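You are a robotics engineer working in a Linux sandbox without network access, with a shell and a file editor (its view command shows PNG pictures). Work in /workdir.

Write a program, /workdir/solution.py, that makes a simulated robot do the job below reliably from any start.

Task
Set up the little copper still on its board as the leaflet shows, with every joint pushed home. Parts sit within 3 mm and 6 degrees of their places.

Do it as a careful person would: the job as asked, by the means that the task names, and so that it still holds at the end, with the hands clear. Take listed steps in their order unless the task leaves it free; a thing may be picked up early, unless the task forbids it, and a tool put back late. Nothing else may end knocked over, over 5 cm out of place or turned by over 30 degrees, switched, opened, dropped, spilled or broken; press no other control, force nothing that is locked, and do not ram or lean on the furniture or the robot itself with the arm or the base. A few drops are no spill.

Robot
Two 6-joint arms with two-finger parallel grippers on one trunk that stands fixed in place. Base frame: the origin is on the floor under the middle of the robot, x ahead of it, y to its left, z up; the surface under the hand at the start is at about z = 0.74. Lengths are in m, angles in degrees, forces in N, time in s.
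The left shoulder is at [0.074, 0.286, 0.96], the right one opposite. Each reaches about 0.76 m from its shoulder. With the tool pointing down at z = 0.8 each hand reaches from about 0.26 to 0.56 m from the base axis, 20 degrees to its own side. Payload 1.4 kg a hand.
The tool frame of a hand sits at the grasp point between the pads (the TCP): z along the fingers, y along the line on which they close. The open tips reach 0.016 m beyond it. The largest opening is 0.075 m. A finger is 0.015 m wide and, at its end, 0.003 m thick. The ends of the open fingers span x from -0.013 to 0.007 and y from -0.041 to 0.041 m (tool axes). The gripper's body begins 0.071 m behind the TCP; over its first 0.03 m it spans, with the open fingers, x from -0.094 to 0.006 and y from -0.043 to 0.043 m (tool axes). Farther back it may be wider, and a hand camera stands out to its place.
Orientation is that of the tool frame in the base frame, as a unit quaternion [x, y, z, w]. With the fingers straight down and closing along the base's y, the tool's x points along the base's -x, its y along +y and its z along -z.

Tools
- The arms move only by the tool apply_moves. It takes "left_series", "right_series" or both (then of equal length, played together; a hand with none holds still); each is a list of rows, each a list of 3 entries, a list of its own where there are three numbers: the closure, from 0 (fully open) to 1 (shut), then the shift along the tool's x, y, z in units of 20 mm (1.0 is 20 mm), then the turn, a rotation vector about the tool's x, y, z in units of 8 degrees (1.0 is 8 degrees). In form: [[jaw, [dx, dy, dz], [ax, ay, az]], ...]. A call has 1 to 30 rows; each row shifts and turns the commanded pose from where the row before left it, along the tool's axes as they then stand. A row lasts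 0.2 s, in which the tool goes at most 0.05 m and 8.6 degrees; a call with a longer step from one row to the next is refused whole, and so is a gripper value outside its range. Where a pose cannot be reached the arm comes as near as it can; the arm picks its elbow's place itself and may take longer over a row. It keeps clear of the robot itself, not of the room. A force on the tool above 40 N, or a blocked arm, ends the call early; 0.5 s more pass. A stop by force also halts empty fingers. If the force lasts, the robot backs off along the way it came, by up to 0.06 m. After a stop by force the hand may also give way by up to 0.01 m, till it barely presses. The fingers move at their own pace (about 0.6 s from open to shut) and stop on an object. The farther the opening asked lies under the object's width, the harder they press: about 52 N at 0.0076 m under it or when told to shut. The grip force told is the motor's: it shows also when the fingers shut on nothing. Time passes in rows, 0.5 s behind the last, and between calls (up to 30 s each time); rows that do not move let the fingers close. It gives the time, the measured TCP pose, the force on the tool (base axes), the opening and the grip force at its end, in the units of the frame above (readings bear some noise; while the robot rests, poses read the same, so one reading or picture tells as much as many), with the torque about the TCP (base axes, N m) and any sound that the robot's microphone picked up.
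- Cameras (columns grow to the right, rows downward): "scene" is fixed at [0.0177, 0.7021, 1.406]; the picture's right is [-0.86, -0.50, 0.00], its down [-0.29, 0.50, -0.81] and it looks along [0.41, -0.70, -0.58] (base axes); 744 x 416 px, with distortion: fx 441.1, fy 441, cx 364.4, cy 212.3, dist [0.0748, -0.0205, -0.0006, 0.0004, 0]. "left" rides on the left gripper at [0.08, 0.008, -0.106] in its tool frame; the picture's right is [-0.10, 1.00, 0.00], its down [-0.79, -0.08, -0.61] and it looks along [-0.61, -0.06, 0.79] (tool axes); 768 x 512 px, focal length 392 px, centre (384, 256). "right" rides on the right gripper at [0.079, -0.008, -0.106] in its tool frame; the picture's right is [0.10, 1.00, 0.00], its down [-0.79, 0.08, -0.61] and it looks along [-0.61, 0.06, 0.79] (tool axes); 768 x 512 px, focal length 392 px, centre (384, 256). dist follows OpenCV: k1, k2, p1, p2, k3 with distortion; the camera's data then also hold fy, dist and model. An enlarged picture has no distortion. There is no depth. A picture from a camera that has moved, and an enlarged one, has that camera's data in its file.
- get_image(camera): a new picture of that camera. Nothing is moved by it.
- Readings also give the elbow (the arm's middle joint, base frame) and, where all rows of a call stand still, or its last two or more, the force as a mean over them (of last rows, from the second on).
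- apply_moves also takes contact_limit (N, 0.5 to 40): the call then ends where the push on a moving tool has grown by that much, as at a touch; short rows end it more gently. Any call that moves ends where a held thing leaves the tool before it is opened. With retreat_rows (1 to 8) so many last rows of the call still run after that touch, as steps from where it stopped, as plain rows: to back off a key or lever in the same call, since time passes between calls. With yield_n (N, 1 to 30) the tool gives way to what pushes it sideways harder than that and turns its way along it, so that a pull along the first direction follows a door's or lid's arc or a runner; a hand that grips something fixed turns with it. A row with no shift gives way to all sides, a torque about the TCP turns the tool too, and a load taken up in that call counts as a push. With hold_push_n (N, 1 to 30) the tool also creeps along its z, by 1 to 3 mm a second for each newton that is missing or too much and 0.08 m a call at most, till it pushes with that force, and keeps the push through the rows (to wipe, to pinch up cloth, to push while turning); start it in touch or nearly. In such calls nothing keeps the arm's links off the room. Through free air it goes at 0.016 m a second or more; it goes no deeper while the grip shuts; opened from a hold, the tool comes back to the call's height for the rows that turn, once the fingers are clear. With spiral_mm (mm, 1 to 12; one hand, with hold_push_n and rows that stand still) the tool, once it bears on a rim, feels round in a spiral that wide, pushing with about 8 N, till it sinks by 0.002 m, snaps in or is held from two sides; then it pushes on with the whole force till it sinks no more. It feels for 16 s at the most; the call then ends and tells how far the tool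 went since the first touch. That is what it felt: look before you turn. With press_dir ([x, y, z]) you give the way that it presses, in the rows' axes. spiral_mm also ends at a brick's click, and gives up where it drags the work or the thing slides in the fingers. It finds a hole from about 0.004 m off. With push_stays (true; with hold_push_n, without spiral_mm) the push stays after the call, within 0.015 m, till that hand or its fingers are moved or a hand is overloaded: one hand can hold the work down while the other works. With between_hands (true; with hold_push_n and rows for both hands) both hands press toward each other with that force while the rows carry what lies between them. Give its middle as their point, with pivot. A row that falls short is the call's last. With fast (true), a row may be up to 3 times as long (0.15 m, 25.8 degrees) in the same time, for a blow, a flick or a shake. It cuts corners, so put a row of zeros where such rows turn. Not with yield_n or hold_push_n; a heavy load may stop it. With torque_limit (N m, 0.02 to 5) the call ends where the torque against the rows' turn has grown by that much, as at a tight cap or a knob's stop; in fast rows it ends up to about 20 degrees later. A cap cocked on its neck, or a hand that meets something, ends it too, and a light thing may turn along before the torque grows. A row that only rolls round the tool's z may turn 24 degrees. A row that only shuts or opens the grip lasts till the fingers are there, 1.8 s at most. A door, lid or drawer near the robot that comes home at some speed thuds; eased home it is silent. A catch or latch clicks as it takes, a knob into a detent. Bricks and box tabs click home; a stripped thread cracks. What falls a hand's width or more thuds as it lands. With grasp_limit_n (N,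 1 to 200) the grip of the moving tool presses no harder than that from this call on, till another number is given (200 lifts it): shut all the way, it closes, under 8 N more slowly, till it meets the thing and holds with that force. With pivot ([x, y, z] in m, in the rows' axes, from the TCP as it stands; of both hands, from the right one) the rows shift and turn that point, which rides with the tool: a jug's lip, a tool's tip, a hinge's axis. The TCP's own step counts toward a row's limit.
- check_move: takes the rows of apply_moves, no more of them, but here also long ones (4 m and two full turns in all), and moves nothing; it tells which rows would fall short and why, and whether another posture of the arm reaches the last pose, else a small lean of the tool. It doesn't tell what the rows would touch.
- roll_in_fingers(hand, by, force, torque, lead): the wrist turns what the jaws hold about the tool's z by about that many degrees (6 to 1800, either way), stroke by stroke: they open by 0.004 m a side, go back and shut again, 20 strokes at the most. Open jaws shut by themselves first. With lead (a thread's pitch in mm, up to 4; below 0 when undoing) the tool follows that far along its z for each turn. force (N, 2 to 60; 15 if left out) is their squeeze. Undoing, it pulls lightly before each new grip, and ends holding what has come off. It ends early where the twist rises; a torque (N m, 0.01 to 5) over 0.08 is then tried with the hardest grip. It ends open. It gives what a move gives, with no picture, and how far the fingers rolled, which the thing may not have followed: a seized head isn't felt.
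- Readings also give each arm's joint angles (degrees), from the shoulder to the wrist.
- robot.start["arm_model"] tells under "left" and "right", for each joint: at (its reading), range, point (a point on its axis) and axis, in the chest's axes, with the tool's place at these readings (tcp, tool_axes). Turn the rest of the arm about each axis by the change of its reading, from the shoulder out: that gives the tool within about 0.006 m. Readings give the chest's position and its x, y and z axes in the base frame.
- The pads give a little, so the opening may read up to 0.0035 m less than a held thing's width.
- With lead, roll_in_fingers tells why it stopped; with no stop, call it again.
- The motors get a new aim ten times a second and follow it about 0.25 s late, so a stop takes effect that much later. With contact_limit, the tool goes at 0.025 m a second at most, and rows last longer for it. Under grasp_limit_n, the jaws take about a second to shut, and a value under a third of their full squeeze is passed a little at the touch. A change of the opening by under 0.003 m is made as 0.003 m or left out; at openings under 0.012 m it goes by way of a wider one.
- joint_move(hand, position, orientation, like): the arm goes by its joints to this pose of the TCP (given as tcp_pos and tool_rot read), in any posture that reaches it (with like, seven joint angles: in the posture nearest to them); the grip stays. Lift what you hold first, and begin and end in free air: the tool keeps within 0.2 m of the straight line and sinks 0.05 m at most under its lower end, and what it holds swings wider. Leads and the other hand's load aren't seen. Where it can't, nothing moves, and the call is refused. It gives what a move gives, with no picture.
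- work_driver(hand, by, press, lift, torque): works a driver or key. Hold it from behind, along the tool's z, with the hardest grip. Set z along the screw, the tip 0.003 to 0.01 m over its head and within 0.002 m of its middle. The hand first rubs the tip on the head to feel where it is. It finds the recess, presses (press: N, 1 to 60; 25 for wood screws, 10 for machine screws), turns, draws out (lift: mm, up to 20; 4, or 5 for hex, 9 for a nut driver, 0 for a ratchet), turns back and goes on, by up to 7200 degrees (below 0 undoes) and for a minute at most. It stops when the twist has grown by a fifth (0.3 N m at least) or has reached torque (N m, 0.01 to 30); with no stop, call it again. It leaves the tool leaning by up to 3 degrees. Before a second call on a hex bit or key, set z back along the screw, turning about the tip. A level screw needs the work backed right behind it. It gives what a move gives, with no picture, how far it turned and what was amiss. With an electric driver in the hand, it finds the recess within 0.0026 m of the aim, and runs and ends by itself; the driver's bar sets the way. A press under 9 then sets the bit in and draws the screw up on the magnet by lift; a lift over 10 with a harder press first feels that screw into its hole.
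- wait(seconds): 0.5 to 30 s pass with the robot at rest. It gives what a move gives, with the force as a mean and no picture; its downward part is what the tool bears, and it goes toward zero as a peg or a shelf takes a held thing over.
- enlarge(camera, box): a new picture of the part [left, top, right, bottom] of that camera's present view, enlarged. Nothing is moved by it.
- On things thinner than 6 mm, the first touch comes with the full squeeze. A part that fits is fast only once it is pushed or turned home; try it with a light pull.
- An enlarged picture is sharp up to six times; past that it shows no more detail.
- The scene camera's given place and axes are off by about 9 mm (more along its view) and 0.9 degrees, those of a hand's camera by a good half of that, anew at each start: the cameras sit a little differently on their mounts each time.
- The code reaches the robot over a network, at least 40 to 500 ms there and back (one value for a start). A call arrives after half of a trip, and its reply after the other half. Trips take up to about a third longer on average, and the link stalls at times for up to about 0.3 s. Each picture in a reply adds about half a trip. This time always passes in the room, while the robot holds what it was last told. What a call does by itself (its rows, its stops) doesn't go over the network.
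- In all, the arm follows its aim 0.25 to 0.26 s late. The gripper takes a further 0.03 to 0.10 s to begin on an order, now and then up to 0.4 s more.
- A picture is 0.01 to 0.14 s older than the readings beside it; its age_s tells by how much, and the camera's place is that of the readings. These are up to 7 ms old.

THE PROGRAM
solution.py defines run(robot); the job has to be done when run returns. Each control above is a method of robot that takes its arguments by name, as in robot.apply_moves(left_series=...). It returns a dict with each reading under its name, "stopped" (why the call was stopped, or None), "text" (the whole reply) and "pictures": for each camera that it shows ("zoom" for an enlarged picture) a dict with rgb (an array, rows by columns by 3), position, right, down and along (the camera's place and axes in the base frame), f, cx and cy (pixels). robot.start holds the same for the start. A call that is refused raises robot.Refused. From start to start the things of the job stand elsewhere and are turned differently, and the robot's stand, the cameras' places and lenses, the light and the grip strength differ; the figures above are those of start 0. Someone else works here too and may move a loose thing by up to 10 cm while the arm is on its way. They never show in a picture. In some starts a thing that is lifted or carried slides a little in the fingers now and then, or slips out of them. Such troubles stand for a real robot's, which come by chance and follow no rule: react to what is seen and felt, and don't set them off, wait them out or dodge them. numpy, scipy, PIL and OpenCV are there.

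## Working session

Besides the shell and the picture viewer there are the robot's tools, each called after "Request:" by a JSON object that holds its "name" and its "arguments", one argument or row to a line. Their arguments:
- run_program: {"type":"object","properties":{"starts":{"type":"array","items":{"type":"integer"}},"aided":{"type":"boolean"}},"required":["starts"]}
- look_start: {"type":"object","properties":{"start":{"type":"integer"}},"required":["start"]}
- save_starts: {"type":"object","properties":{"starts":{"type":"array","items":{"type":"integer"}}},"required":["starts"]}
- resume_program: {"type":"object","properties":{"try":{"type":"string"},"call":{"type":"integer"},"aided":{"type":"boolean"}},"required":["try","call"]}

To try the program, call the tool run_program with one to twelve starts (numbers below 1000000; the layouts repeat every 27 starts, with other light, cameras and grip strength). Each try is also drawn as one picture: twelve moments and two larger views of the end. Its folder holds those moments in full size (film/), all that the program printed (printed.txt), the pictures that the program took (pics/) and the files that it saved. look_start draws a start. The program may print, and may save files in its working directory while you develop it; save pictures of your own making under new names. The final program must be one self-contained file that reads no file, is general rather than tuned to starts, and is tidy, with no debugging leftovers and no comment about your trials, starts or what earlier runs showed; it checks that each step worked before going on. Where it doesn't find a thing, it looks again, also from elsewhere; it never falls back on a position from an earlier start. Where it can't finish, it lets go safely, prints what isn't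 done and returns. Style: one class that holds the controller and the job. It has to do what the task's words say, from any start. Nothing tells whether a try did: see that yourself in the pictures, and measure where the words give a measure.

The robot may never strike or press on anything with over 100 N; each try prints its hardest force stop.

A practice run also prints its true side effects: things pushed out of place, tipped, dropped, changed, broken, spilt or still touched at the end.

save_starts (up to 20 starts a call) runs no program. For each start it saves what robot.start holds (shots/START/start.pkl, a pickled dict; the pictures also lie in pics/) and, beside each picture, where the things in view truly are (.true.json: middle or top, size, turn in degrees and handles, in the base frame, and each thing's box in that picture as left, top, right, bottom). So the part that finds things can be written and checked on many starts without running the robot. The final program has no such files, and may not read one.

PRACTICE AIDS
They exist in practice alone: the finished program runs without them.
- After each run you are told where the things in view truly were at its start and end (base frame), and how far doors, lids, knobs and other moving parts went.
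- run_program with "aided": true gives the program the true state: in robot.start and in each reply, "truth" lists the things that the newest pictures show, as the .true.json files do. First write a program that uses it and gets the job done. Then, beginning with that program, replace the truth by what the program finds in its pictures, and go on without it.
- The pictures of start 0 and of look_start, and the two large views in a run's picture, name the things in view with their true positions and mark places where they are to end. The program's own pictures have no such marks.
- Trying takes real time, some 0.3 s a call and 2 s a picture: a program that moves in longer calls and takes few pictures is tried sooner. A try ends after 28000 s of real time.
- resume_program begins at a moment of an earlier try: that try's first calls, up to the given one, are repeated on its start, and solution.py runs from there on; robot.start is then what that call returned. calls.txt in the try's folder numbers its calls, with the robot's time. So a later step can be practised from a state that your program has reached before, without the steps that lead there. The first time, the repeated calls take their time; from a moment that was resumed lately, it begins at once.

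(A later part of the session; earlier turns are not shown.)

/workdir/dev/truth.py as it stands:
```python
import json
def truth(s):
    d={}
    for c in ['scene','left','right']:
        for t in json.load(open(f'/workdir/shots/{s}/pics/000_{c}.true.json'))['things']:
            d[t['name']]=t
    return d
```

View /workdir/pics/tmp.png

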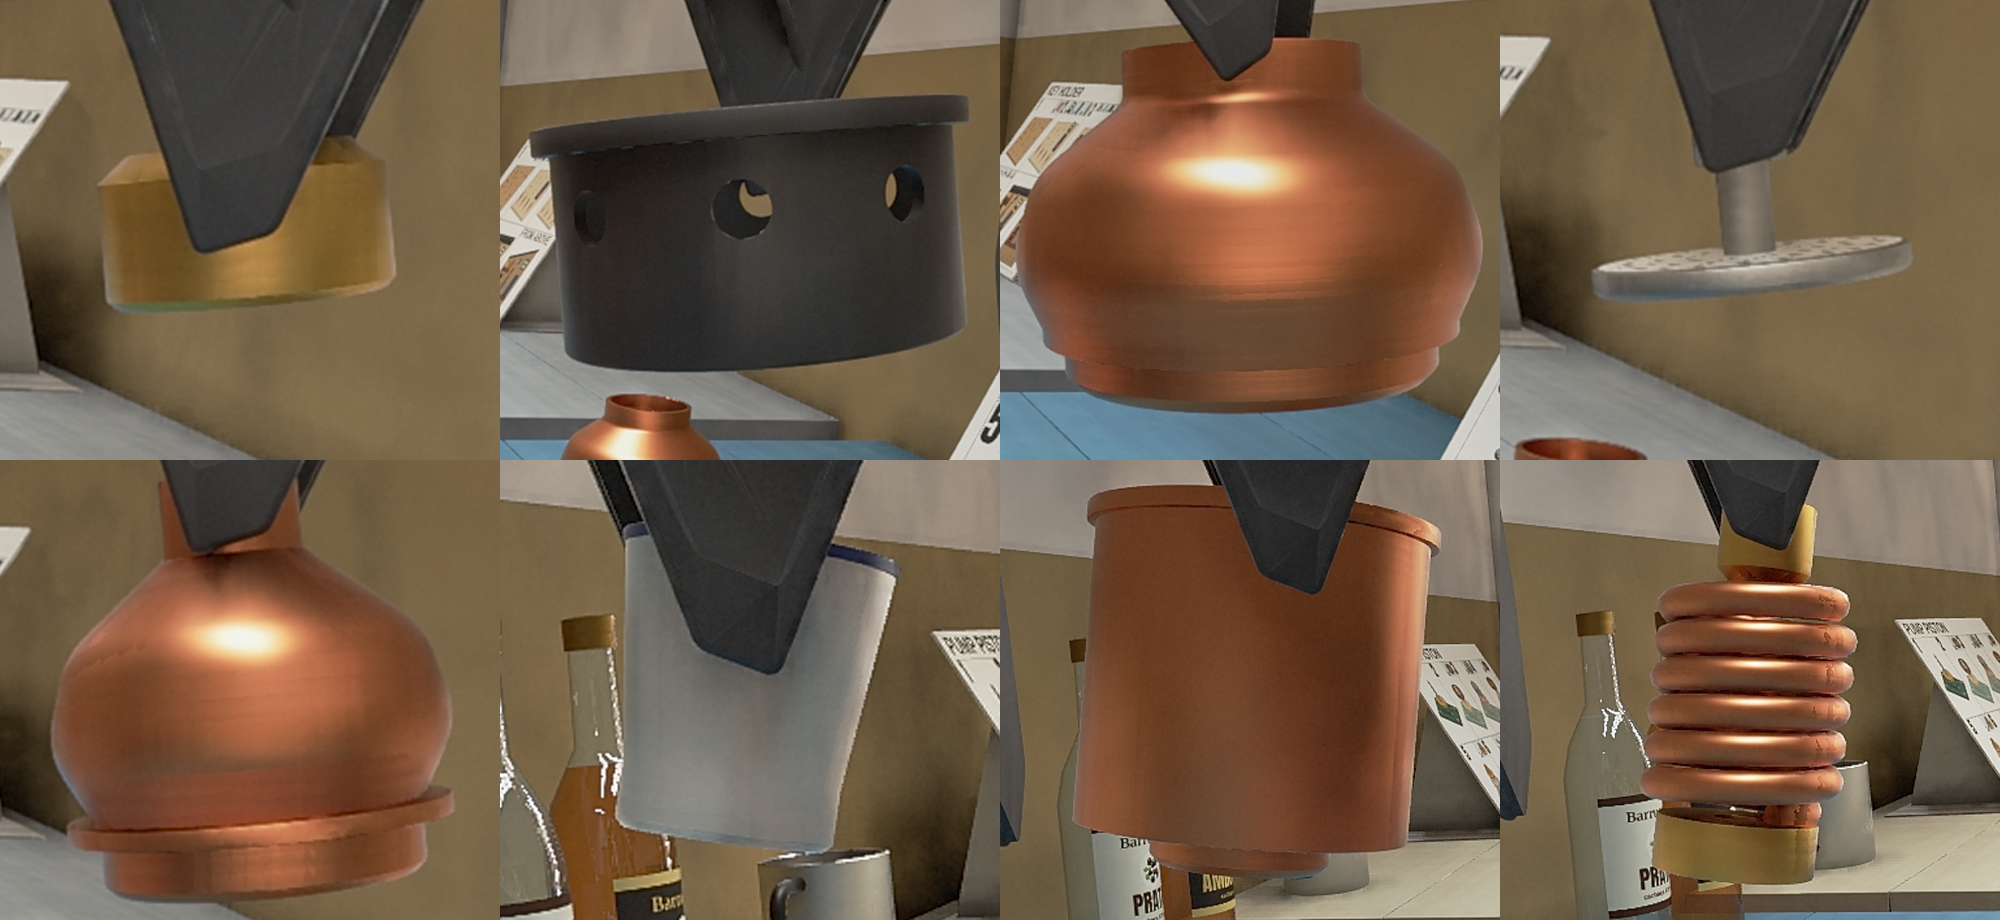

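```bash
cd /workdir; python3 - <<'EOF'
import cv2,json,numpy as np,sys
sys.path.insert(0,'dev')
from truth import truth
def ortho(f,s,name,z,W,H,ppm=4):
    c=json.load(open(f[:-4]+'.json'));im=cv2.imread(f);t=truth(s)[name];a=np.radians(t['yaw'])
    u,v=np.meshgrid((np.arange(W*ppm)/ppm-W/2)/1e3,(H/2-np.arange(H*ppm)/ppm)/1e3)
    P=np.stack([t['centre'][0]+u*np.cos(a)-v*np.sin(a),t['centre'][1]+u*np.sin(a)+v*np.cos(a),u*0+.74+z/1e3],-1)-c['position']
    d=P@c['along'];o=cv2.remap(im,(c['cx']+c['f']*(P@c['right'])/d).astype('f'),(c['cy']+c['f']*(P@c['down'])/d).astype('f'),cv2.INTER_CUBIC)
    return o
o=ortho('runs/005_start5/pics/004_zoom.png',5,'still board',18,340,200,3)
d='runs/007_start9/pics/';tiles=[]
for f,c in (('153',(410,320)),('157',(385,320)),('214',(430,340))):
    im=cv2.imread(d+f+'_zoom.png')
    M=cv2.getRotationMatrix2D(c,190,1.2);M[:,2]+=np.array([300,230])-c
    t=cv2.warpAffine(im,M,(600,460),flags=cv2.INTER_CUBIC)
    tiles.append((255*(t/255.)**.65).astype(np.uint8))
W=np.zeros((1060,1800,3),np.uint8);W[:600,:1020]=o;W[600:]=np.hstack(tiles)
W[:416,1020:1764]=cv2.imread('runs/005_start5/pics/012_zoom.png')
cv2.imwrite('pics/tmp.png',W)
EOF
```

```text
Traceback (most recent call last):
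  File "<stdin>", line 18, in <module>
ValueError: could not broadcast input array from shape (417,744,3) into shape (416,744,3)
```

View /workdir/pics/tmp.png

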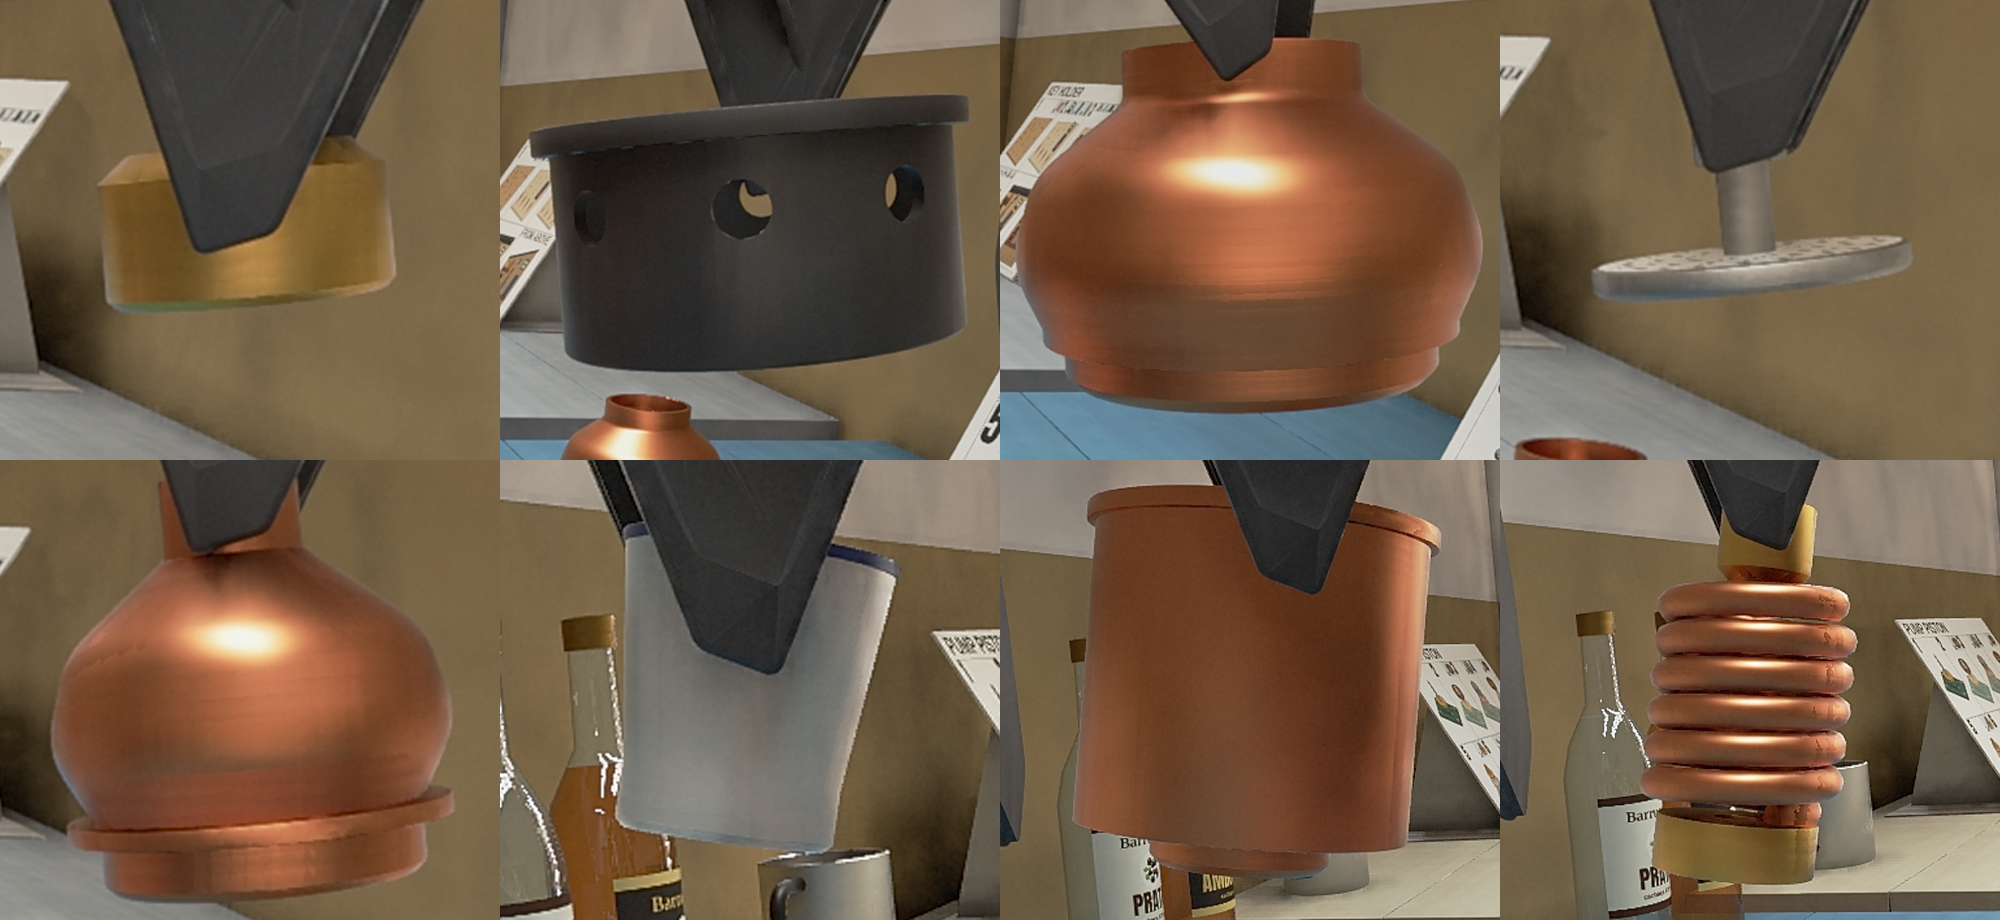

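```bash
cd /workdir; cat > dev/ortho.py <<'EOF'
import cv2,json,numpy as np,sys
sys.path.insert(0,'/workdir/dev')
from truth import truth
def ortho(f,s,name,z,W,H,ppm=4):
    c=json.load(open(f[:-4]+'.json'));im=cv2.imread(f);t=truth(s)[name];a=np.radians(t['yaw'])
    u,v=np.meshgrid((np.arange(W*ppm)/ppm-W/2)/1e3,(H/2-np.arange(H*ppm)/ppm)/1e3)
    P=np.stack([t['centre'][0]+u*np.cos(a)-v*np.sin(a),t['centre'][1]+u*np.sin(a)+v*np.cos(a),u*0+.74+z/1e3],-1)-c['position']
    d=P@c['along'];o=cv2.remap(im,(c['cx']+c['f']*(P@c['right'])/d).astype('f'),(c['cy']+c['f']*(P@c['down'])/d).astype('f'),cv2.INTER_CUBIC)
    return o
EOF
python3 - <<'EOF' && echo ok
import sys; sys.path.insert(0,'dev')
from ortho import *
o=ortho('runs/005_start5/pics/004_zoom.png',5,'still board',18,340,200,3)
d='runs/007_start9/pics/';tiles=[]
for f,c in (('153',(410,320)),('157',(385,320)),('214',(430,340))):
    im=cv2.imread(d+f+'_zoom.png')
    M=cv2.getRotationMatrix2D(c,190,1.2);M[:,2]+=np.array([300,230])-c
    t=cv2.warpAffine(im,M,(600,460),flags=cv2.INTER_CUBIC)
    tiles.append((255*(t/255.)**.65).astype(np.uint8))
W=np.zeros((1060,1800,3),np.uint8);W[:600,:1020]=o;W[600:]=np.hstack(tiles)
W[:410,1020:1760]=cv2.imread('runs/005_start5/pics/012_zoom.png')[:410,:740]
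cv2.imwrite('pics/tmp.png',W)
EOF
```

```text
ok
```

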